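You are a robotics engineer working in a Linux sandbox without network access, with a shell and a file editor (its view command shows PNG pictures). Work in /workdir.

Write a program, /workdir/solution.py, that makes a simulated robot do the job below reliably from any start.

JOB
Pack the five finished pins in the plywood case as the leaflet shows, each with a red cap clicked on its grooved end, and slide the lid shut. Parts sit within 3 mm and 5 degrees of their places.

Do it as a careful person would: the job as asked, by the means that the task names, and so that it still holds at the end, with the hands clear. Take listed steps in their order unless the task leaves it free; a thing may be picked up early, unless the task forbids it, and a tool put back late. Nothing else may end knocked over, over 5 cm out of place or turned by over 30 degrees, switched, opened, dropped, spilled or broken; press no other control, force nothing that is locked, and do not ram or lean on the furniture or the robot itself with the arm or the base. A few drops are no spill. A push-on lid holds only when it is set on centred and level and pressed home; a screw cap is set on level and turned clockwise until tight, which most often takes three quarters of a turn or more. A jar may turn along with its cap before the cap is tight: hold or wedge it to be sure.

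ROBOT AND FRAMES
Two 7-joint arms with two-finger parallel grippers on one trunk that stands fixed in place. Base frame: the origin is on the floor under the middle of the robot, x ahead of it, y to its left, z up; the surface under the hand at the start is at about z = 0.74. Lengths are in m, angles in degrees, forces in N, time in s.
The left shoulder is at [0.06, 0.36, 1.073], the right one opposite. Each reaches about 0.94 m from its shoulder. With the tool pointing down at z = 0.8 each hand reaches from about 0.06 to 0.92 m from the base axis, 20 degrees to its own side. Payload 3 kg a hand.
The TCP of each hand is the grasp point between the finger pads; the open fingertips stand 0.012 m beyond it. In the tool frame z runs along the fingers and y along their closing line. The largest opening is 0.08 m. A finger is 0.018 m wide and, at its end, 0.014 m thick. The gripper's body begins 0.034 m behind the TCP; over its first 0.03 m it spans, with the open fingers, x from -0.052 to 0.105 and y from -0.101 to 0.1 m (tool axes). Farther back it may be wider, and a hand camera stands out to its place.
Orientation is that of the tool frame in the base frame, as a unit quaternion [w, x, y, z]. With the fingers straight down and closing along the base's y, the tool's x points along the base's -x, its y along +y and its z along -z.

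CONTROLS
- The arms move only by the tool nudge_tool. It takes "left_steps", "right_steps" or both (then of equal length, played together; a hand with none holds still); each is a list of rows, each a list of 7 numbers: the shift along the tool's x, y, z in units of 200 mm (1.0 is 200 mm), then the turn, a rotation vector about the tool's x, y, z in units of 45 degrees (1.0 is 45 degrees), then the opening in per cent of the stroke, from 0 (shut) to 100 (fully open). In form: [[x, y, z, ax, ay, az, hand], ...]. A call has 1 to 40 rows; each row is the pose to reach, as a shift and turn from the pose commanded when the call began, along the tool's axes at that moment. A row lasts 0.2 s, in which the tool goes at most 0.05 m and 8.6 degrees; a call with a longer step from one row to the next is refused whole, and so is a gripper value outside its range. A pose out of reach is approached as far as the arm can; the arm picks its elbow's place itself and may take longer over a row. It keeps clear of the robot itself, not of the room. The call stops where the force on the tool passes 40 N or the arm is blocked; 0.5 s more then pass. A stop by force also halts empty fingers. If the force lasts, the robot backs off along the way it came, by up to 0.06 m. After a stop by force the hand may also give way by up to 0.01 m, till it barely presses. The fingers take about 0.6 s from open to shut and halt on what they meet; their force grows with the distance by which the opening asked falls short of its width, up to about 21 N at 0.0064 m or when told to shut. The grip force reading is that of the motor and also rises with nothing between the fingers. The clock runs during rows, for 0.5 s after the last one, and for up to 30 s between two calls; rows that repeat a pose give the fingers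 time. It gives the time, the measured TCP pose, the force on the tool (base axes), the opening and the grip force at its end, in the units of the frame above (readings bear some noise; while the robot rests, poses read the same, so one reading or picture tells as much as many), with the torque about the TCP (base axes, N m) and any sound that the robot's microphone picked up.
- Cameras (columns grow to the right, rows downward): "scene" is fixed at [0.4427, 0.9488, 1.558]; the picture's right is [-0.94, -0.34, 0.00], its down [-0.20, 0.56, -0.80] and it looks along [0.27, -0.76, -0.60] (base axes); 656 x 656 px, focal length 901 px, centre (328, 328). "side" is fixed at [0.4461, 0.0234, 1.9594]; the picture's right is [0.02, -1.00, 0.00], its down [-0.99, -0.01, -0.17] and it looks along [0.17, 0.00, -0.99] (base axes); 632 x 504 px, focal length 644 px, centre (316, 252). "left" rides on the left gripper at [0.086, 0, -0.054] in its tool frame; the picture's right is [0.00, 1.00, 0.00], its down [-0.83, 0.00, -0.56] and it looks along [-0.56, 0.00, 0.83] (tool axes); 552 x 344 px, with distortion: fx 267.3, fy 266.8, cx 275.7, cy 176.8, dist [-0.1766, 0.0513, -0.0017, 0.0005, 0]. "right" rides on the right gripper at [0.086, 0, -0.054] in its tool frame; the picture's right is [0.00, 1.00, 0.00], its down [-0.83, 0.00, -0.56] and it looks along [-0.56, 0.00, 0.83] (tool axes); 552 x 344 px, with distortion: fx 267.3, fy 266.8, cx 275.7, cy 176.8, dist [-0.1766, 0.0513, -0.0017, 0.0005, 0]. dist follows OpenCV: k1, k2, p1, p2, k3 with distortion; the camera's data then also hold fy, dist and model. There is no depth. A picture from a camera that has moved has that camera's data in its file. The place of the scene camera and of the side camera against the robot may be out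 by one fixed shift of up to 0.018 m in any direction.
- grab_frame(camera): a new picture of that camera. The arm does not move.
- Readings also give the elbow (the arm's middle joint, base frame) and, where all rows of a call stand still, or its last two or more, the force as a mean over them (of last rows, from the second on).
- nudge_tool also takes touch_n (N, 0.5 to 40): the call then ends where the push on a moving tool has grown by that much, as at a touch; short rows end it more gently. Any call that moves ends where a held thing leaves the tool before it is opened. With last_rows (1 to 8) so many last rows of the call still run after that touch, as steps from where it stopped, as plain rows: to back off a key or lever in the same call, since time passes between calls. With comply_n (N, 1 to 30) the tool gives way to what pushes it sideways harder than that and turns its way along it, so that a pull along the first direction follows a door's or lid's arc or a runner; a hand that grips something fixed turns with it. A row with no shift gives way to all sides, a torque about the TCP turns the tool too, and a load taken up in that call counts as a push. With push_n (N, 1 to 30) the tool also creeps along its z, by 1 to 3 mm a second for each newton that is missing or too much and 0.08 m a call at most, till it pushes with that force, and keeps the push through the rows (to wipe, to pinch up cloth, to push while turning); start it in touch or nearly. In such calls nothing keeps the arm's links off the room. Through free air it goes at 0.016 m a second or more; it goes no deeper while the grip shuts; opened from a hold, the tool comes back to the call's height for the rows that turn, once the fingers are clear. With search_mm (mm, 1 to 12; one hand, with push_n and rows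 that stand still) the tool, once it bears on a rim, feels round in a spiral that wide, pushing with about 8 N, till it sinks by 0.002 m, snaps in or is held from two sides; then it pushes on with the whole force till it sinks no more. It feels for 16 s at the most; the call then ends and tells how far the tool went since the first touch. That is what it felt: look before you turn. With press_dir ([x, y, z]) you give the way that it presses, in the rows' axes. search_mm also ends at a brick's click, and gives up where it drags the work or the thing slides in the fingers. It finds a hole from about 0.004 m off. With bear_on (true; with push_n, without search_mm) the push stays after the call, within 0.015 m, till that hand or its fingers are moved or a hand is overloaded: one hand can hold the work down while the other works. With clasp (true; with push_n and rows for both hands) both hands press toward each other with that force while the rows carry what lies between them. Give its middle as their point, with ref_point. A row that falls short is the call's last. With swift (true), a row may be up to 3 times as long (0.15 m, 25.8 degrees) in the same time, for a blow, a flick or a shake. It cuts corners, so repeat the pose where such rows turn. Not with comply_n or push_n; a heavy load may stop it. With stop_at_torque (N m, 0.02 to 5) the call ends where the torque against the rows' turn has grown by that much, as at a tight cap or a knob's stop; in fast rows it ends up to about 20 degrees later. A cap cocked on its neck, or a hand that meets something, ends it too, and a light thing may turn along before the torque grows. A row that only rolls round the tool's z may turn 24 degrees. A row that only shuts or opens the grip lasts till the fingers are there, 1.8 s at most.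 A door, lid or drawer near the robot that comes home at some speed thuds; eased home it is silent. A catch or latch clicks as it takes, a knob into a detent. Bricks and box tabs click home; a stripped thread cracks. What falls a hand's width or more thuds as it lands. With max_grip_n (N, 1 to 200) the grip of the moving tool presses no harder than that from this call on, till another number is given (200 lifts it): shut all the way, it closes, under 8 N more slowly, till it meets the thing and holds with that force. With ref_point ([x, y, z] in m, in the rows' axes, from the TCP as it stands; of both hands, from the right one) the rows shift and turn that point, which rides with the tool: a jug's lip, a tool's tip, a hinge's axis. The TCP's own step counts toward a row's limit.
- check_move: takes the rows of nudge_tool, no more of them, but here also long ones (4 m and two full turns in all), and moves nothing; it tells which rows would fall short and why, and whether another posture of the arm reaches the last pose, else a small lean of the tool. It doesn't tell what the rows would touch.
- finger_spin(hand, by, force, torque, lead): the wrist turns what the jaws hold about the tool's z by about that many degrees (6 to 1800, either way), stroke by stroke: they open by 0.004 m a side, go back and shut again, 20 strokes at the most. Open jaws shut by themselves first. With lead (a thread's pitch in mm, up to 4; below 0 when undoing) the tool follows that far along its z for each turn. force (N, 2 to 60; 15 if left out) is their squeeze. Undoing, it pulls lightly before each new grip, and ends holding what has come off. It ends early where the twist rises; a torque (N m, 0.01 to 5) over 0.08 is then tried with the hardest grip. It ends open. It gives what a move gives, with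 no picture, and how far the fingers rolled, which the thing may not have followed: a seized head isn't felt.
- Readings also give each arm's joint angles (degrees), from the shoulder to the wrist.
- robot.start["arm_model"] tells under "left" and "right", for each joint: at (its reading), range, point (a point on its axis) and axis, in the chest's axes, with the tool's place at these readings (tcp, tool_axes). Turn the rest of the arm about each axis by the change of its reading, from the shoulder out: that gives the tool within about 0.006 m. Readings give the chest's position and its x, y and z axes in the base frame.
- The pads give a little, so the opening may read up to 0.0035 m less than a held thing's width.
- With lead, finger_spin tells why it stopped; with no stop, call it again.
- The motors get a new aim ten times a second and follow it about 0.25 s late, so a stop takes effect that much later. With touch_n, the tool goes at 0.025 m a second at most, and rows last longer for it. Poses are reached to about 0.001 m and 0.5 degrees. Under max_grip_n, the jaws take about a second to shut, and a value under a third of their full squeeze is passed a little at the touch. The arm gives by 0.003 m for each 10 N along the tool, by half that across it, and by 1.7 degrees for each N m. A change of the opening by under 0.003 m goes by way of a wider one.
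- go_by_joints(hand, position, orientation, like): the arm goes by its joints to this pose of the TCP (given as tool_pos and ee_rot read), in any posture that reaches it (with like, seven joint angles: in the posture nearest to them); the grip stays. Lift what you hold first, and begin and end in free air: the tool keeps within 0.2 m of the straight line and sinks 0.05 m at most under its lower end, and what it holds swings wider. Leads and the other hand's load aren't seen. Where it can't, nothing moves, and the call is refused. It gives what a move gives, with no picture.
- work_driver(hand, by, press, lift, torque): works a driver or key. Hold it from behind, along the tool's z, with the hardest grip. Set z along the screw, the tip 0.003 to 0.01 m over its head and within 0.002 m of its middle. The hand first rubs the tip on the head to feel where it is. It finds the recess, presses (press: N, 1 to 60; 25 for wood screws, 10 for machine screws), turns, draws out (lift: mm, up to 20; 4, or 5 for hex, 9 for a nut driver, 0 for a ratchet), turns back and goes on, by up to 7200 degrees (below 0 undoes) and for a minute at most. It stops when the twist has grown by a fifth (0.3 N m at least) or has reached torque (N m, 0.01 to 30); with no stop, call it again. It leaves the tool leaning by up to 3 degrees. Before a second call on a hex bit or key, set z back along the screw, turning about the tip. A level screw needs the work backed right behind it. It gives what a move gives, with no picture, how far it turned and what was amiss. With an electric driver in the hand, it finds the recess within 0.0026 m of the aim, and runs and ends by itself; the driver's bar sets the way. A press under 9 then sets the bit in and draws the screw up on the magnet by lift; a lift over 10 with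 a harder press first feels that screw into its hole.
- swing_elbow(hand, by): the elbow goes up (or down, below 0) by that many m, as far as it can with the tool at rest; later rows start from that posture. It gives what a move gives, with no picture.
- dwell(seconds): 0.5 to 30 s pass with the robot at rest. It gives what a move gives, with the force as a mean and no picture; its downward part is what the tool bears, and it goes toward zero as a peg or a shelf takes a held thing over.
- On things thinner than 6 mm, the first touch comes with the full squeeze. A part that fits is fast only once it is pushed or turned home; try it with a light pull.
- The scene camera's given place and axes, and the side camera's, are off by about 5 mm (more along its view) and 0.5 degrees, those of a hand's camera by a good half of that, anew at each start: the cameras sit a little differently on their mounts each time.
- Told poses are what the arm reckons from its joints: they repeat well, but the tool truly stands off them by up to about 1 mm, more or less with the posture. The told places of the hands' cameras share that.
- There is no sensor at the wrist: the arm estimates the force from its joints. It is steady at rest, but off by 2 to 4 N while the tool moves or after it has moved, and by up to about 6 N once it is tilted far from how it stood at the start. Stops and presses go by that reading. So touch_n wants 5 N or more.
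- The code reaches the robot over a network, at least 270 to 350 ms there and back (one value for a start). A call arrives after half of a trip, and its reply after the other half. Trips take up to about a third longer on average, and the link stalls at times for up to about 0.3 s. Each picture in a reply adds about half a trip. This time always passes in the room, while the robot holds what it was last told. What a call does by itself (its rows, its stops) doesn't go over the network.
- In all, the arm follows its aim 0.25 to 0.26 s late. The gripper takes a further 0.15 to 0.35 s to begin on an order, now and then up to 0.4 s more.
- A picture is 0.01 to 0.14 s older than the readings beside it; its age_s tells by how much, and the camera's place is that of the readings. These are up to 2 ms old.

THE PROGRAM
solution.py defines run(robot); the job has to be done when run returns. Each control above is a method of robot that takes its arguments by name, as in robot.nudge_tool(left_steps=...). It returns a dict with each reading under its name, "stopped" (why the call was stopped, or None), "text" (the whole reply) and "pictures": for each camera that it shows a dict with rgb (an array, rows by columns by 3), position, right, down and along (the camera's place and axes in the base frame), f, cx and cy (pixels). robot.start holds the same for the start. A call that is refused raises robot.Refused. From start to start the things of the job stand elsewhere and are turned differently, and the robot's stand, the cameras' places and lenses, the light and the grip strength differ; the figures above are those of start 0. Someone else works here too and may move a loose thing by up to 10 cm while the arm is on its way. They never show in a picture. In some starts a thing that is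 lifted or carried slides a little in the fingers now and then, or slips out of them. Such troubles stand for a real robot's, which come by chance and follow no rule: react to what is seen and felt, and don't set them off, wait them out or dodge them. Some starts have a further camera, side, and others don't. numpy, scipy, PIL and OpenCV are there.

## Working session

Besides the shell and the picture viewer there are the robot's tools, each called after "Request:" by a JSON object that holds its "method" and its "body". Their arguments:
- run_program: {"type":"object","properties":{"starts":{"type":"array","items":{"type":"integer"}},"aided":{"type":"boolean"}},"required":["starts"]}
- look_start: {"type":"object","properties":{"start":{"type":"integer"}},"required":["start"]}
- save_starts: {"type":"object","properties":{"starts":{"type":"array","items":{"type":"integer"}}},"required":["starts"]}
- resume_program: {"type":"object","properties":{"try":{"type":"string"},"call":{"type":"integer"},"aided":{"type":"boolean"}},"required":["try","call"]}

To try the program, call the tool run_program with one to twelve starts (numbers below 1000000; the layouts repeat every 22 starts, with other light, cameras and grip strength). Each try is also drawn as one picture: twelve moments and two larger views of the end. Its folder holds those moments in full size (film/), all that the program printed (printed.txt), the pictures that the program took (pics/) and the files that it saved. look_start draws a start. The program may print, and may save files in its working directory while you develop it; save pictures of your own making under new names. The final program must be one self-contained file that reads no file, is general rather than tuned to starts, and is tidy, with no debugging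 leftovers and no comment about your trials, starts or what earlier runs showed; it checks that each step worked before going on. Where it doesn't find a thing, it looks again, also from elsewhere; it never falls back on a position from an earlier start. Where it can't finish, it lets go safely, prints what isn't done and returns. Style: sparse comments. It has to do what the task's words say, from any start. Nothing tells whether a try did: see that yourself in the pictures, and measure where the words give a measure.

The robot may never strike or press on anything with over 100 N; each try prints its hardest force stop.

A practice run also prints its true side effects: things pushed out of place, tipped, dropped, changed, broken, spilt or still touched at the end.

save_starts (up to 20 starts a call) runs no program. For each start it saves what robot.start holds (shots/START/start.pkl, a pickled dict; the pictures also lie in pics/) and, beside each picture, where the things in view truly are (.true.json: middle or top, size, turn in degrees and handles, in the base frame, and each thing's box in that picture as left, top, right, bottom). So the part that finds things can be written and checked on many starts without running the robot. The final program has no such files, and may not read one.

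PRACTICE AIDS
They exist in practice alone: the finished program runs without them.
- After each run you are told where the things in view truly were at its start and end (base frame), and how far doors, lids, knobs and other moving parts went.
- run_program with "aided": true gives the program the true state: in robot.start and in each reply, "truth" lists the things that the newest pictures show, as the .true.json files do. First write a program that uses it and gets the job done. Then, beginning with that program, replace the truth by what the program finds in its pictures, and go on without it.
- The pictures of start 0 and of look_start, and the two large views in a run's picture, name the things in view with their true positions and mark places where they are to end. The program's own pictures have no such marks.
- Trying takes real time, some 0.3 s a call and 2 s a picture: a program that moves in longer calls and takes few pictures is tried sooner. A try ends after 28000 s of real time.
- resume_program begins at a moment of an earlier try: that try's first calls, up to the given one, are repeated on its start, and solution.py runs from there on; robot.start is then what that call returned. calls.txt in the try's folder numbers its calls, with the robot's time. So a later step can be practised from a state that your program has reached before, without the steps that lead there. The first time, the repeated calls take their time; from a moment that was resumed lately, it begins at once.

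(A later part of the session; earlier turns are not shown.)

Request:
{"method": "run_program", "body": {"starts": [244,245,246,247,248,249,250,251,252,253,254,255]}}

```text
start 244: the program ran to its end; ended at 725 s after 322 calls; force stops 0; side effects: none; picture: runs/048_start244/film.png
truly, at the start (base frame, m): plywood case middle [0.75, -0.029, 0.769], turned -82.0 degrees; beech comb middle [0.877, -0.288, 0.75], turned -85.0 degrees; black comb middle [0.84, 0.199, 0.748], turned -97.0 degrees; beech comb middle [0.811, -0.281, 0.75], turned -97.0 degrees; black comb middle [0.923, 0.235, 0.748], turned -112.0 degrees; finished steel pin middle [0.755, 0.339, 0.823], turned -98.0 degrees; finished steel pin middle [0.75, 0.294, 0.823], turned -98.0 degrees; finished steel pin middle [0.744, 0.25, 0.823], turned -98.0 degrees; finished steel pin middle [0.738, 0.205, 0.823], turned -98.0 degrees; finished steel pin middle [0.732, 0.161, 0.823], turned -98.0 degrees; sliding plywood lid middle [0.657, -0.329, 0.752], turned -65.0 degrees; red end cap middle [0.576, 0.327, 0.749], turned -120.0 degrees; red end cap middle [0.628, 0.324, 0.749], turned -62.0 degrees; red end cap middle [0.559, 0.199, 0.749], turned -92.0 degrees; red end cap middle [0.588, 0.137, 0.749], turned -122.0 degrees; red end cap middle [0.648, 0.147, 0.749], turned -53.0 degrees
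truly, at the end (base frame, m): plywood case middle [0.75, -0.03, 0.769], turned -82.0 degrees; beech comb middle [0.712, -0.036, 0.756], turned -82.0 degrees; black comb middle [0.788, -0.025, 0.775], turned 98.0 degrees; beech comb middle [0.788, -0.025, 0.756], turned -82.0 degrees; black comb middle [0.713, -0.036, 0.775], turned 98.0 degrees; finished steel pin middle [0.741, 0.033, 0.766], turned -82.0 degrees; finished steel pin middle [0.759, -0.094, 0.766], turned -82.0 degrees; finished steel pin middle [0.746, 0.002, 0.766], turned -82.0 degrees; finished steel pin middle [0.755, -0.062, 0.766], turned -82.0 degrees; finished steel pin middle [0.75, -0.03, 0.766], turned -82.0 degrees; sliding plywood lid middle [0.746, -0.031, 0.798], turned -82.0 degrees; red end cap middle [0.828, -0.084, 0.766], turned -82.0 degrees; red end cap middle [0.814, 0.011, 0.766], turned -82.0 degrees; red end cap middle [0.809, 0.043, 0.766], turned -82.0 degrees; red end cap middle [0.823, -0.052, 0.766], turned -82.0 degrees; red end cap middle [0.819, -0.02, 0.766], turned 98.0 degrees

start 245: the program ran to its end; ended at 778 s after 338 calls; force stops 0; side effects: none; picture: runs/048_start245/film.png
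truly, at the start (base frame, m): plywood case middle [0.785, -0.041, 0.769], turned -85.0 degrees; beech comb middle [0.79, -0.299, 0.75], turned -89.0 degrees; black comb middle [0.836, 0.186, 0.748], turned -83.0 degrees; beech comb middle [0.865, -0.248, 0.75], turned -75.0 degrees; black comb middle [0.881, 0.212, 0.748], turned -86.0 degrees; finished steel pin middle [0.735, 0.314, 0.823], turned -84.0 degrees; finished steel pin middle [0.74, 0.269, 0.823], turned -84.0 degrees; finished steel pin middle [0.745, 0.224, 0.823], turned -84.0 degrees; finished steel pin middle [0.75, 0.18, 0.823], turned -84.0 degrees; finished steel pin middle [0.755, 0.135, 0.823], turned -84.0 degrees; sliding plywood lid middle [0.642, -0.281, 0.752], turned -92.0 degrees; red end cap middle [0.58, 0.256, 0.749], turned -106.0 degrees; red end cap middle [0.618, 0.327, 0.749], turned -81.0 degrees; red end cap middle [0.574, 0.176, 0.749], turned -123.0 degrees; red end cap middle [0.565, 0.113, 0.749], turned -68.0 degrees; red end cap middle [0.619, 0.191, 0.749], turned -60.0 degrees
truly, at the end (base frame, m): plywood case middle [0.785, -0.041, 0.769], turned -85.0 degrees; beech comb middle [0.823, -0.037, 0.756], turned -85.0 degrees; black comb middle [0.822, -0.037, 0.775], turned -85.0 degrees; beech comb middle [0.747, -0.043, 0.756], turned 95.0 degrees; black comb middle [0.747, -0.043, 0.775], turned -85.0 degrees; finished steel pin middle [0.776, 0.023, 0.766], turned -85.0 degrees; finished steel pin middle [0.786, -0.104, 0.766], turned -85.0 degrees; finished steel pin middle [0.778, -0.009, 0.766], turned -85.0 degrees; finished steel pin middle [0.784, -0.072, 0.766], turned -85.0 degrees; finished steel pin middle [0.781, -0.04, 0.766], turned -85.0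 degrees; sliding plywood lid middle [0.78, -0.041, 0.798], turned -85.0 degrees; red end cap middle [0.855, -0.099, 0.766], turned -85.0 degrees; red end cap middle [0.85, -0.035, 0.766], turned -85.0 degrees; red end cap middle [0.853, -0.067, 0.766], turned -85.0 degrees; red end cap middle [0.845, 0.029, 0.766], turned 95.0 degrees; red end cap middle [0.847, -0.003, 0.766], turned -86.0 degrees
[48] Setback: the fingers met something behind the beech comb.

start 246: the program ran to its end; ended at 884 s after 379 calls; force stops 0; side effects: none; picture: runs/048_start246/film.png
truly, at the start (base frame, m): plywood case middle [0.78, -0.031, 0.769], turned -86.0 degrees; beech comb middle [0.798, -0.233, 0.75], turned -91.0 degrees; black comb middle [0.839, 0.193, 0.748], turned -93.0 degrees; beech comb middle [0.898, -0.234, 0.75], turned -61.0 degrees; black comb middle [0.895, 0.17, 0.748], turned -73.0 degrees; finished steel pin middle [0.77, 0.309, 0.823], turned -110.0 degrees; finished steel pin middle [0.755, 0.266, 0.823], turned -110.0 degrees; finished steel pin middle [0.739, 0.224, 0.823], turned -110.0 degrees; finished steel pin middle [0.724, 0.182, 0.823], turned -110.0 degrees; finished steel pin middle [0.708, 0.14, 0.823], turned -110.0 degrees; sliding plywood lid middle [0.626, -0.323, 0.752], turned -89.0 degrees; red end cap middle [0.557, 0.293, 0.749], turned -71.0 degrees; red end cap middle [0.576, 0.201, 0.749], turned -93.0 degrees; red end cap middle [0.605, 0.282, 0.749], turned -57.0 degrees; red end cap middle [0.633, 0.223, 0.749], turned -91.0 degrees; red end cap middle [0.613, 0.095, 0.749], turned -56.0 degrees
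truly, at the end (base frame, m): plywood case middle [0.78, -0.031, 0.769], turned -86.0 degrees; beech comb middle [0.818, -0.029, 0.756], turned -86.0 degrees; black comb middle [0.817, -0.029, 0.775], turned 94.0 degrees; beech comb middle [0.742, -0.034, 0.756], turned -86.0 degrees; black comb middle [0.742, -0.034, 0.775], turned -86.0 degrees; finished steel pin middle [0.775, 0.033, 0.766], turned -86.0 degrees; finished steel pin middle [0.782, -0.095, 0.766], turned -86.0 degrees; finished steel pin middle [0.777, 0.001, 0.766], turned -86.0 degrees; finished steel pin middle [0.78, -0.063, 0.766], turned -86.0 degrees; finished steel pin middle [0.778, -0.031, 0.766], turned -86.0 degrees; sliding plywood lid middle [0.775, -0.032, 0.798], turned -86.0 degrees; red end cap middle [0.851, -0.091, 0.766], turned -86.0 degrees; red end cap middle [0.846, 0.005, 0.766], turned -86.0 degrees; red end cap middle [0.849, -0.059, 0.766], turned -86.0 degrees; red end cap middle [0.844, 0.037, 0.766], turned -86.0 degrees; red end cap middle [0.847, -0.027, 0.766], turned 94.0 degrees
[72] Setback: the beech comb left the fingers.

start 247: the program ran to its end; ended at 701 s after 310 calls; force stops 0; side effects: none; picture: runs/048_start247/film.png
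truly, at the start (base frame, m): plywood case middle [0.755, -0.014, 0.769], turned -82.0 degrees; beech comb middle [0.889, -0.251, 0.75], turned -92.0 degrees; black comb middle [0.842, 0.245, 0.748], turned -95.0 degrees; beech comb middle [0.833, -0.265, 0.75], turned -108.0 degrees; black comb middle [0.886, 0.149, 0.748], turned -95.0 degrees; finished steel pin middle [0.744, 0.392, 0.823], turned -83.0 degrees; finished steel pin middle [0.749, 0.347, 0.823], turned -83.0 degrees; finished steel pin middle [0.754, 0.303, 0.823], turned -83.0 degrees; finished steel pin middle [0.76, 0.258, 0.823], turned -83.0 degrees; finished steel pin middle [0.765, 0.213, 0.823], turned -83.0 degrees; sliding plywood lid middle [0.68, -0.323, 0.752], turned -82.0 degrees; red end cap middle [0.674, 0.275, 0.749], turned -123.0 degrees; red end cap middle [0.589, 0.277, 0.749], turned -111.0 degrees; red end cap middle [0.595, 0.139, 0.749], turned -60.0 degrees; red end cap middle [0.572, 0.191, 0.749], turned -112.0 degrees; red end cap middle [0.568, 0.081, 0.749], turned -63.0 degrees
truly, at the end (base frame, m): plywood case middle [0.754, -0.015, 0.769], turned -82.0 degrees; beech comb middle [0.717, -0.021, 0.756], turned -82.0 degrees; black comb middle [0.792, -0.01, 0.775], turned -82.0 degrees; beech comb middle [0.792, -0.01, 0.756], turned -82.0 degrees; black comb middle [0.717, -0.021, 0.775], turned 98.0 degrees; finished steel pin middle [0.742, 0.048, 0.766], turned -82.0 degrees; finished steel pin middle [0.761, -0.079, 0.766], turned -82.0 degrees; finished steel pin middle [0.747, 0.016, 0.766], turned -82.0 degrees; finished steel pin middle [0.756, -0.047, 0.766], turned -82.0 degrees; finished steel pin middle [0.752, -0.016, 0.766], turned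 -82.0 degrees; sliding plywood lid middle [0.75, -0.015, 0.798], turned -82.0 degrees; red end cap middle [0.824, -0.038, 0.766], turned -82.0 degrees; red end cap middle [0.829, -0.069, 0.766], turned -82.0 degrees; red end cap middle [0.815, 0.026, 0.766], turned 98.0 degrees; red end cap middle [0.811, 0.057, 0.766], turned -82.0 degrees; red end cap middle [0.82, -0.006, 0.766], turned 98.0 degrees

start 248: the program ran to its end; ended at 717 s after 317 calls; force stops 0; side effects: none; picture: runs/048_start248/film.png
truly, at the start (base frame, m): plywood case middle [0.798, -0.045, 0.769], turned -89.0 degrees; beech comb middle [0.904, -0.251, 0.75], turned -106.0 degrees; black comb middle [0.849, 0.226, 0.748], turned -93.0 degrees; beech comb middle [0.795, -0.291, 0.75], turned -88.0 degrees; black comb middle [0.919, 0.233, 0.748], turned -67.0 degrees; finished steel pin middle [0.757, 0.337, 0.823], turned -84.0 degrees; finished steel pin middle [0.761, 0.292, 0.823], turned -84.0 degrees; finished steel pin middle [0.766, 0.247, 0.823], turned -84.0 degrees; finished steel pin middle [0.771, 0.202, 0.823], turned -84.0 degrees; finished steel pin middle [0.776, 0.158, 0.823], turned -84.0 degrees; sliding plywood lid middle [0.646, -0.347, 0.752], turned -75.0 degrees; red end cap middle [0.557, 0.307, 0.749], turned -97.0 degrees; red end cap middle [0.685, 0.166, 0.749], turned -61.0 degrees; red end cap middle [0.585, 0.128, 0.749], turned -121.0 degrees; red end cap middle [0.588, 0.208, 0.749], turned -61.0 degrees; red end cap middle [0.592, 0.17, 0.749], turned -59.0 degrees
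truly, at the end (base frame, m): plywood case middle [0.797, -0.046, 0.769], turned -89.0 degrees; beech comb middle [0.759, -0.046, 0.756], turned -89.0 degrees; black comb middle [0.835, -0.045, 0.775], turned -89.0 degrees; beech comb middle [0.835, -0.045, 0.756], turned -89.0 degrees; black comb middle [0.759, -0.046, 0.775], turned -89.0 degrees; finished steel pin middle [0.794, 0.018, 0.766], turned -89.0 degrees; finished steel pin middle [0.795, -0.11, 0.766], turned -89.0 degrees; finished steel pin middle [0.795, -0.014, 0.766], turned -89.0 degrees; finished steel pin middle [0.795, -0.078, 0.766], turned -89.0 degrees; finished steel pin middle [0.794, -0.046, 0.766], turned -89.0 degrees; sliding plywood lid middle [0.793, -0.046, 0.798], turned -89.0 degrees; red end cap middle [0.863, 0.019, 0.766], turned -89.0 degrees; red end cap middle [0.864, -0.109, 0.766], turned 91.0 degrees; red end cap middle [0.864, -0.077, 0.766], turned -89.0 degrees; red end cap middle [0.864, -0.013, 0.766], turned 91.0 degrees; red end cap middle [0.863, -0.045, 0.766], turned -90.0 degrees

start 249: the program ran to its end; ended at 831 s after 360 calls; force stops 0; side effects: none; picture: runs/048_start249/film.png
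truly, at the start (base frame, m): plywood case middle [0.754, 0.006, 0.769], turned -82.0 degrees; beech comb middle [0.888, -0.263, 0.75], turned -92.0 degrees; black comb middle [0.842, 0.266, 0.748], turned -88.0 degrees; beech comb middle [0.837, -0.271, 0.75], turned -82.0 degrees; black comb middle [0.904, 0.202, 0.748], turned -81.0 degrees; finished steel pin middle [0.763, 0.381, 0.823], turned -92.0 degrees; finished steel pin middle [0.762, 0.336, 0.823], turned -92.0 degrees; finished steel pin middle [0.76, 0.291, 0.823], turned -92.0 degrees; finished steel pin middle [0.758, 0.246, 0.823], turned -92.0 degrees; finished steel pin middle [0.756, 0.201, 0.823], turned -92.0 degrees; sliding plywood lid middle [0.688, -0.335, 0.752], turned -91.0 degrees; red end cap middle [0.56, 0.284, 0.749], turned -65.0 degrees; red end cap middle [0.55, 0.202, 0.749], turned -94.0 degrees; red end cap middle [0.646, 0.254, 0.749], turned -103.0 degrees; red end cap middle [0.682, 0.158, 0.749], turned -89.0 degrees; red end cap middle [0.616, 0.144, 0.749], turned -66.0 degrees
truly, at the end (base frame, m): plywood case middle [0.754, 0.006, 0.769], turned -82.0 degrees; beech comb middle [0.716, 0.0, 0.756], turned -82.0 degrees; black comb middle [0.791, 0.01, 0.775], turned 98.0 degrees; beech comb middle [0.791, 0.01, 0.756], turned -82.0 degrees; black comb middle [0.716, 0.0, 0.775], turned -82.0 degrees; finished steel pin middle [0.743, 0.068, 0.766], turned -82.0 degrees; finished steel pin middle [0.759, -0.059, 0.766], turned -82.0 degrees; finished steel pin middle [0.747, 0.037, 0.766], turned -82.0 degrees; finished steel pin middle [0.755, -0.027, 0.766], turned -82.0 degrees; finished steel pin middle [0.752, 0.005, 0.766], turned -82.0 degrees;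 sliding plywood lid middle [0.749, 0.005, 0.798], turned -82.0 degrees; red end cap middle [0.828, -0.049, 0.766], turned -82.0 degrees; red end cap middle [0.811, 0.078, 0.766], turned -82.0 degrees; red end cap middle [0.815, 0.046, 0.766], turned -82.0 degrees; red end cap middle [0.82, 0.014, 0.766], turned 98.0 degrees; red end cap middle [0.824, -0.017, 0.766], turned 98.0 degrees
[75] Setback: not all is in its place after the beech comb was let go.

start 250: the program ran to its end; ended at 752 s after 331 calls; force stops 0; side effects: none; picture: runs/048_start250/film.png
truly, at the start (base frame, m): plywood case middle [0.78, -0.042, 0.769], turned -81.0 degrees; beech comb middle [0.8, -0.266, 0.75], turned -95.0 degrees; black comb middle [0.846, 0.202, 0.748], turned -84.0 degrees; beech comb middle [0.903, -0.279, 0.75], turned -89.0 degrees; black comb middle [0.886, 0.193, 0.748], turned -90.0 degrees; finished steel pin middle [0.744, 0.306, 0.823], turned -83.0 degrees; finished steel pin middle [0.749, 0.261, 0.823], turned -83.0 degrees; finished steel pin middle [0.755, 0.217, 0.823], turned -83.0 degrees; finished steel pin middle [0.76, 0.172, 0.823], turned -83.0 degrees; finished steel pin middle [0.765, 0.127, 0.823], turned -83.0 degrees; sliding plywood lid middle [0.671, -0.312, 0.752], turned -79.0 degrees; red end cap middle [0.624, 0.333, 0.749], turned -70.0 degrees; red end cap middle [0.722, 0.362, 0.749], turned -79.0 degrees; red end cap middle [0.565, 0.173, 0.749], turned -122.0 degrees; red end cap middle [0.607, 0.088, 0.749], turned -76.0 degrees; red end cap middle [0.646, 0.173, 0.749], turned -97.0 degrees
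truly, at the end (base frame, m): plywood case middle [0.779, -0.043, 0.769], turned -81.0 degrees; beech comb middle [0.817, -0.037, 0.756], turned -81.0 degrees; black comb middle [0.816, -0.037, 0.775], turned -81.0 degrees; beech comb middle [0.742, -0.049, 0.756], turned -81.0 degrees; black comb middle [0.741, -0.049, 0.775], turned -81.0 degrees; finished steel pin middle [0.766, 0.02, 0.766], turned -81.0 degrees; finished steel pin middle [0.787, -0.107, 0.766], turned -81.0 degrees; finished steel pin middle [0.771, -0.012, 0.766], turned -81.0 degrees; finished steel pin middle [0.781, -0.075, 0.766], turned -81.0 degrees; finished steel pin middle [0.777, -0.044, 0.766], turned -81.0 degrees; sliding plywood lid middle [0.775, -0.044, 0.798], turned -81.0 degrees; red end cap middle [0.839, -0.001, 0.766], turned 99.0 degrees; red end cap middle [0.85, -0.064, 0.766], turned 99.0 degrees; red end cap middle [0.855, -0.096, 0.766], turned -81.0 degrees; red end cap middle [0.845, -0.032, 0.766], turned 99.0 degrees; red end cap middle [0.834, 0.031, 0.766], turned -81.0 degrees
[171] Setback: the capped pin has shifted in the fingers.

start 251: the program ran to its end; ended at 733 s after 320 calls; force stops 0; side effects: none; picture: runs/048_start251/film.png
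truly, at the start (base frame, m): plywood case middle [0.832, 0.0, 0.769], turned -91.0 degrees; beech comb middle [0.778, -0.215, 0.75], turned -78.0 degrees; black comb middle [0.83, 0.217, 0.748], turned -90.0 degrees; beech comb middle [0.843, -0.253, 0.75], turned -98.0 degrees; black comb middle [0.894, 0.258, 0.748], turned -91.0 degrees; finished steel pin middle [0.697, 0.328, 0.823], turned -86.0 degrees; finished steel pin middle [0.7, 0.283, 0.823], turned -86.0 degrees; finished steel pin middle [0.703, 0.238, 0.823], turned -86.0 degrees; finished steel pin middle [0.706, 0.193, 0.823], turned -86.0 degrees; finished steel pin middle [0.709, 0.149, 0.823], turned -86.0 degrees; sliding plywood lid middle [0.64, -0.317, 0.752], turned -81.0 degrees; red end cap middle [0.576, 0.361, 0.749], turned -103.0 degrees; red end cap middle [0.588, 0.318, 0.749], turned -85.0 degrees; red end cap middle [0.559, 0.19, 0.749], turned -86.0 degrees; red end cap middle [0.608, 0.234, 0.749], turned -118.0 degrees; red end cap middle [0.704, 0.045, 0.749], turned -115.0 degrees
truly, at the end (base frame, m): plywood case middle [0.819, -0.003, 0.769], turned -91.0 degrees; beech comb middle [0.857, -0.004, 0.756], turned -91.0 degrees; black comb middle [0.857, -0.004, 0.775], turned -91.0 degrees; beech comb middle [0.781, -0.002, 0.756], turned -91.0 degrees; black comb middle [0.781, -0.002, 0.775], turned -91.0 degrees; finished steel pin middle [0.818, 0.061, 0.766], turned -91.0 degrees; finished steel pin middle [0.815, -0.067, 0.766], turned -91.0 degrees; finished steel pin middle [0.817, 0.029, 0.766], turned -91.0 degrees; finished steel pin middle [0.815, -0.035, 0.766], turned -91.0 degrees; finished steel pin middle [0.816, -0.003, 0.766], turned -91.0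 degrees; sliding plywood lid middle [0.815, -0.002, 0.798], turned -91.0 degrees; red end cap middle [0.886, 0.027, 0.766], turned -91.0 degrees; red end cap middle [0.884, -0.036, 0.766], turned -91.0 degrees; red end cap middle [0.887, 0.059, 0.766], turned -91.0 degrees; red end cap middle [0.884, -0.068, 0.766], turned -91.0 degrees; red end cap middle [0.885, -0.004, 0.766], turned -91.0 degrees

start 252: the program ran to its end; ended at 737 s after 322 calls; force stops 0; side effects: none; picture: runs/048_start252/film.png
truly, at the start (base frame, m): plywood case middle [0.791, -0.032, 0.769], turned -90.0 degrees; beech comb middle [0.806, -0.263, 0.75], turned -86.0 degrees; black comb middle [0.823, 0.24, 0.748], turned -71.0 degrees; beech comb middle [0.889, -0.269, 0.75], turned -112.0 degrees; black comb middle [0.937, 0.241, 0.748], turned -88.0 degrees; finished steel pin middle [0.719, 0.305, 0.823], turned -89.0 degrees; finished steel pin middle [0.72, 0.26, 0.823], turned -89.0 degrees; finished steel pin middle [0.72, 0.215, 0.823], turned -89.0 degrees; finished steel pin middle [0.72, 0.17, 0.823], turned -89.0 degrees; finished steel pin middle [0.721, 0.125, 0.823], turned -89.0 degrees; sliding plywood lid middle [0.643, -0.253, 0.752], turned -95.0 degrees; red end cap middle [0.583, 0.238, 0.749], turned -91.0 degrees; red end cap middle [0.626, 0.288, 0.749], turned -60.0 degrees; red end cap middle [0.584, 0.274, 0.749], turned -124.0 degrees; red end cap middle [0.555, 0.155, 0.749], turned -97.0 degrees; red end cap middle [0.555, 0.113, 0.749], turned -80.0 degrees
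truly, at the end (base frame, m): plywood case middle [0.79, -0.033, 0.769], turned -91.0 degrees; beech comb middle [0.829, -0.034, 0.756], turned -91.0 degrees; black comb middle [0.828, -0.034, 0.775], turned -91.0 degrees; beech comb middle [0.753, -0.033, 0.756], turned -91.0 degrees; black comb middle [0.752, -0.033, 0.775], turned -91.0 degrees; finished steel pin middle [0.792, 0.031, 0.766], turned -91.0 degrees; finished steel pin middle [0.79, -0.097, 0.766], turned -91.0 degrees; finished steel pin middle [0.792, -0.001, 0.766], turned -91.0 degrees; finished steel pin middle [0.791, -0.065, 0.766], turned -91.0 degrees; finished steel pin middle [0.791, -0.033, 0.766], turned -91.0 degrees; sliding plywood lid middle [0.786, -0.032, 0.798], turned -91.0 degrees; red end cap middle [0.86, -0.034, 0.766], turned -91.0 degrees; red end cap middle [0.861, 0.03, 0.766], turned -91.0 degrees; red end cap middle [0.86, -0.066, 0.766], turned -91.0 degrees; red end cap middle [0.861, -0.002, 0.766], turned -91.0 degrees; red end cap middle [0.859, -0.098, 0.766], turned -91.0 degrees

start 253: the program ran to its end; ended at 742 s after 328 calls; force stops 0; side effects: none; picture: runs/048_start253/film.png
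truly, at the start (base frame, m): plywood case middle [0.789, -0.021, 0.769], turned -106.0 degrees; beech comb middle [0.797, -0.297, 0.75], turned -92.0 degrees; black comb middle [0.847, 0.243, 0.748], turned -87.0 degrees; beech comb middle [0.845, -0.273, 0.75], turned -91.0 degrees; black comb middle [0.919, 0.207, 0.748], turned -87.0 degrees; finished steel pin middle [0.727, 0.335, 0.823], turned -79.0 degrees; finished steel pin middle [0.735, 0.291, 0.823], turned -79.0 degrees; finished steel pin middle [0.744, 0.247, 0.823], turned -79.0 degrees; finished steel pin middle [0.753, 0.202, 0.823], turned -79.0 degrees; finished steel pin middle [0.761, 0.158, 0.823], turned -79.0 degrees; sliding plywood lid middle [0.655, -0.293, 0.752], turned -108.0 degrees; red end cap middle [0.619, 0.349, 0.749], turned -83.0 degrees; red end cap middle [0.591, 0.282, 0.749], turned -99.0 degrees; red end cap middle [0.568, 0.222, 0.749], turned -66.0 degrees; red end cap middle [0.638, 0.213, 0.749], turned -109.0 degrees; red end cap middle [0.597, 0.089, 0.749], turned -51.0 degrees
truly, at the end (base frame, m): plywood case middle [0.789, -0.022, 0.769], turned -106.0 degrees; beech comb middle [0.825, -0.033, 0.756], turned -106.0 degrees; black comb middle [0.825, -0.033, 0.775], turned -106.0 degrees; beech comb middle [0.752, -0.012, 0.756], turned -106.0 degrees; black comb middle [0.752, -0.012, 0.775], turned -106.0 degrees; finished steel pin middle [0.806, 0.039, 0.766], turned -106.0 degrees; finished steel pin middle [0.77, -0.084, 0.766], turned -106.0 degrees; finished steel pin middle [0.797, 0.008, 0.766], turned -106.0 degrees; finished steel pin middle [0.779, -0.053, 0.766], turned -106.0 degrees; finished steel pin middle [0.788, -0.023, 0.766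], turned -106.0 degrees; sliding plywood lid middle [0.784, -0.021, 0.798], turned -106.0 degrees; red end cap middle [0.846, -0.072, 0.766], turned -106.0 degrees; red end cap middle [0.863, -0.011, 0.766], turned -106.0 degrees; red end cap middle [0.837, -0.103, 0.766], turned -106.0 degrees; red end cap middle [0.873, 0.02, 0.766], turned -106.0 degrees; red end cap middle [0.855, -0.042, 0.766], turned 74.0 degrees
[232] Setback: the capped pin has shifted in the fingers.

start 254: the program ran to its end; ended at 733 s after 320 calls; force stops 0; side effects: none; picture: runs/048_start254/film.png
truly, at the start (base frame, m): plywood case middle [0.755, -0.026, 0.769], turned -97.0 degrees; beech comb middle [0.793, -0.25, 0.75], turned -91.0 degrees; black comb middle [0.833, 0.251, 0.748], turned -78.0 degrees; beech comb middle [0.889, -0.268, 0.75], turned -79.0 degrees; black comb middle [0.898, 0.194, 0.748], turned -83.0 degrees; finished steel pin middle [0.749, 0.314, 0.823], turned -95.0 degrees; finished steel pin middle [0.745, 0.269, 0.823], turned -95.0 degrees; finished steel pin middle [0.741, 0.224, 0.823], turned -95.0 degrees; finished steel pin middle [0.737, 0.179, 0.823], turned -95.0 degrees; finished steel pin middle [0.733, 0.134, 0.823], turned -95.0 degrees; sliding plywood lid middle [0.646, -0.302, 0.752], turned -103.0 degrees; red end cap middle [0.727, 0.384, 0.749], turned -78.0 degrees; red end cap middle [0.578, 0.316, 0.749], turned -115.0 degrees; red end cap middle [0.668, 0.278, 0.749], turned -66.0 degrees; red end cap middle [0.63, 0.194, 0.749], turned -76.0 degrees; red end cap middle [0.639, 0.127, 0.749], turned -122.0 degrees
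truly, at the end (base frame, m): plywood case middle [0.755, -0.025, 0.769], turned -98.0 degrees; beech comb middle [0.793, -0.031, 0.756], turned -98.0 degrees; black comb middle [0.793, -0.031, 0.775], turned -98.0 degrees; beech comb middle [0.717, -0.021, 0.756], turned -98.0 degrees; black comb middle [0.717, -0.021, 0.775], turned -98.0 degrees; finished steel pin middle [0.763, 0.038, 0.766], turned -98.0 degrees; finished steel pin middle [0.746, -0.089, 0.766], turned -98.0 degrees; finished steel pin middle [0.758, 0.006, 0.766], turned -98.0 degrees; finished steel pin middle [0.75, -0.057, 0.766], turned -98.0 degrees; finished steel pin middle [0.754, -0.026, 0.766], turned -98.0 degrees; sliding plywood lid middle [0.751, -0.025, 0.798], turned -98.0 degrees; red end cap middle [0.819, -0.067, 0.766], turned -98.0 degrees; red end cap middle [0.832, 0.029, 0.766], turned -98.0 degrees; red end cap middle [0.823, -0.035, 0.766], turned -98.0 degrees; leaflet middle [1.029, 0.061, 0.873], turned -90.0 degrees; long beech block middle [0.741, 0.224, 0.756], turned -95.0 degrees

start 255: the program ran to its end; ended at 693 s after 309 calls; force stops 0; side effects: none; picture: runs/048_start255/film.png
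truly, at the start (base frame, m): plywood case middle [0.787, -0.019, 0.769], turned -121.0 degrees; beech comb middle [0.882, -0.287, 0.75], turned -87.0 degrees; black comb middle [0.802, 0.249, 0.748], turned -77.0 degrees; beech comb middle [0.81, -0.294, 0.75], turned -78.0 degrees; black comb middle [0.861, 0.258, 0.748], turned -96.0 degrees; finished steel pin middle [0.717, 0.364, 0.823], turned -94.0 degrees; finished steel pin middle [0.714, 0.319, 0.823], turned -94.0 degrees; finished steel pin middle [0.711, 0.274, 0.823], turned -94.0 degrees; finished steel pin middle [0.709, 0.229, 0.823], turned -94.0 degrees; finished steel pin middle [0.706, 0.184, 0.823], turned -94.0 degrees; sliding plywood lid middle [0.683, -0.371, 0.752], turned -93.0 degrees; red end cap middle [0.589, 0.315, 0.749], turned -55.0 degrees; red end cap middle [0.569, 0.261, 0.749], turned -99.0 degrees; red end cap middle [0.568, 0.181, 0.749], turned -84.0 degrees; red end cap middle [0.622, 0.097, 0.749], turned -92.0 degrees; red end cap middle [0.635, 0.133, 0.749], turned -65.0 degrees
truly, at the end (base frame, m): plywood case middle [0.785, -0.021, 0.769], turned -122.0 degrees; beech comb middle [0.753, -0.001, 0.756], turned -122.0 degrees; black comb middle [0.818, -0.041, 0.775], turned -122.0 degrees; beech comb middle [0.818, -0.041, 0.756], turned -122.0 degrees; black comb middle [0.753, -0.001, 0.775], turned -122.0 degrees; finished steel pin middle [0.82, 0.033, 0.766], turned -122.0 degrees; finished steel pin middle [0.752, -0.075, 0.766], turned -122.0 degrees; finished steel pin middle [0.802, 0.007, 0.766], turned -122.0 degrees; finished steel pin middle [0.769, -0.048, 0.766], turned -122.0 degrees; finished steel pin middle [0.785, -0.021, 0.766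], turned -122.0 degrees; sliding plywood lid middle [0.782, -0.018, 0.798], turned -122.0 degrees; red end cap middle [0.811, -0.112, 0.766], turned -122.0 degrees; red end cap middle [0.878, -0.003, 0.766], turned -122.0 degrees; red end cap middle [0.861, -0.03, 0.766], turned -122.0 degrees; red end cap middle [0.828, -0.085, 0.766], turned 58.0 degrees; red end cap middle [0.844, -0.057, 0.766], turned 58.0 degrees
```

```bash
cd /workdir; grep -n "pin_release" -A12 src/g_plans.py | head -60; grep -n "def packing" -B3 -A25 src/*.py | head -80
```

```text
74:def pin_release(y):
75-    """Where a pin is let go. By the walls the hand leans inward, and the pin rolls down the notch."""
76-    outer = np.sign(y) * (abs(y) > 1.5 * PITCH)
77-    return shift(0, -3.5 * outer, 2 + 2 * abs(outer)) @ pin_seat(y) @ turn(z=18 * outer)
78-
79-
80-def work_tools(left, right):
81-    """The poses, in the case's frame, that ask most of each arm."""
82:    return ([(left, pin_release(y) @ inv(PIN_GRIP)) for y in NOTCHES[:4]]
83-            + [(arm, shift(SLOT_X, 0, SEATS[kind]) @ inv(comb_load(arm, kind).grip))
84-               for arm, kind in ((left, 'black comb'), (right, 'beech comb'))])
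85-
86-
87-def workable(bench, tools, pose, slack=0.0):
88-    if abs(heading(pose)) > 25 + slack or any(arm.stretch(pose @ tool) > EASY_STRETCH - 4 + slack for arm, tool in tools):
89-        return False
90-    pins = np.concatenate([np.zeros((0, 3))] + [pin.cloud() for pin in bench.pins()])
91-    return all(clearance(pose @ tool, 16, pins) >= 14 - slack for _, tool in tools)
92-
93-
94-def in_the_way(things, start, end, margin=6):
```

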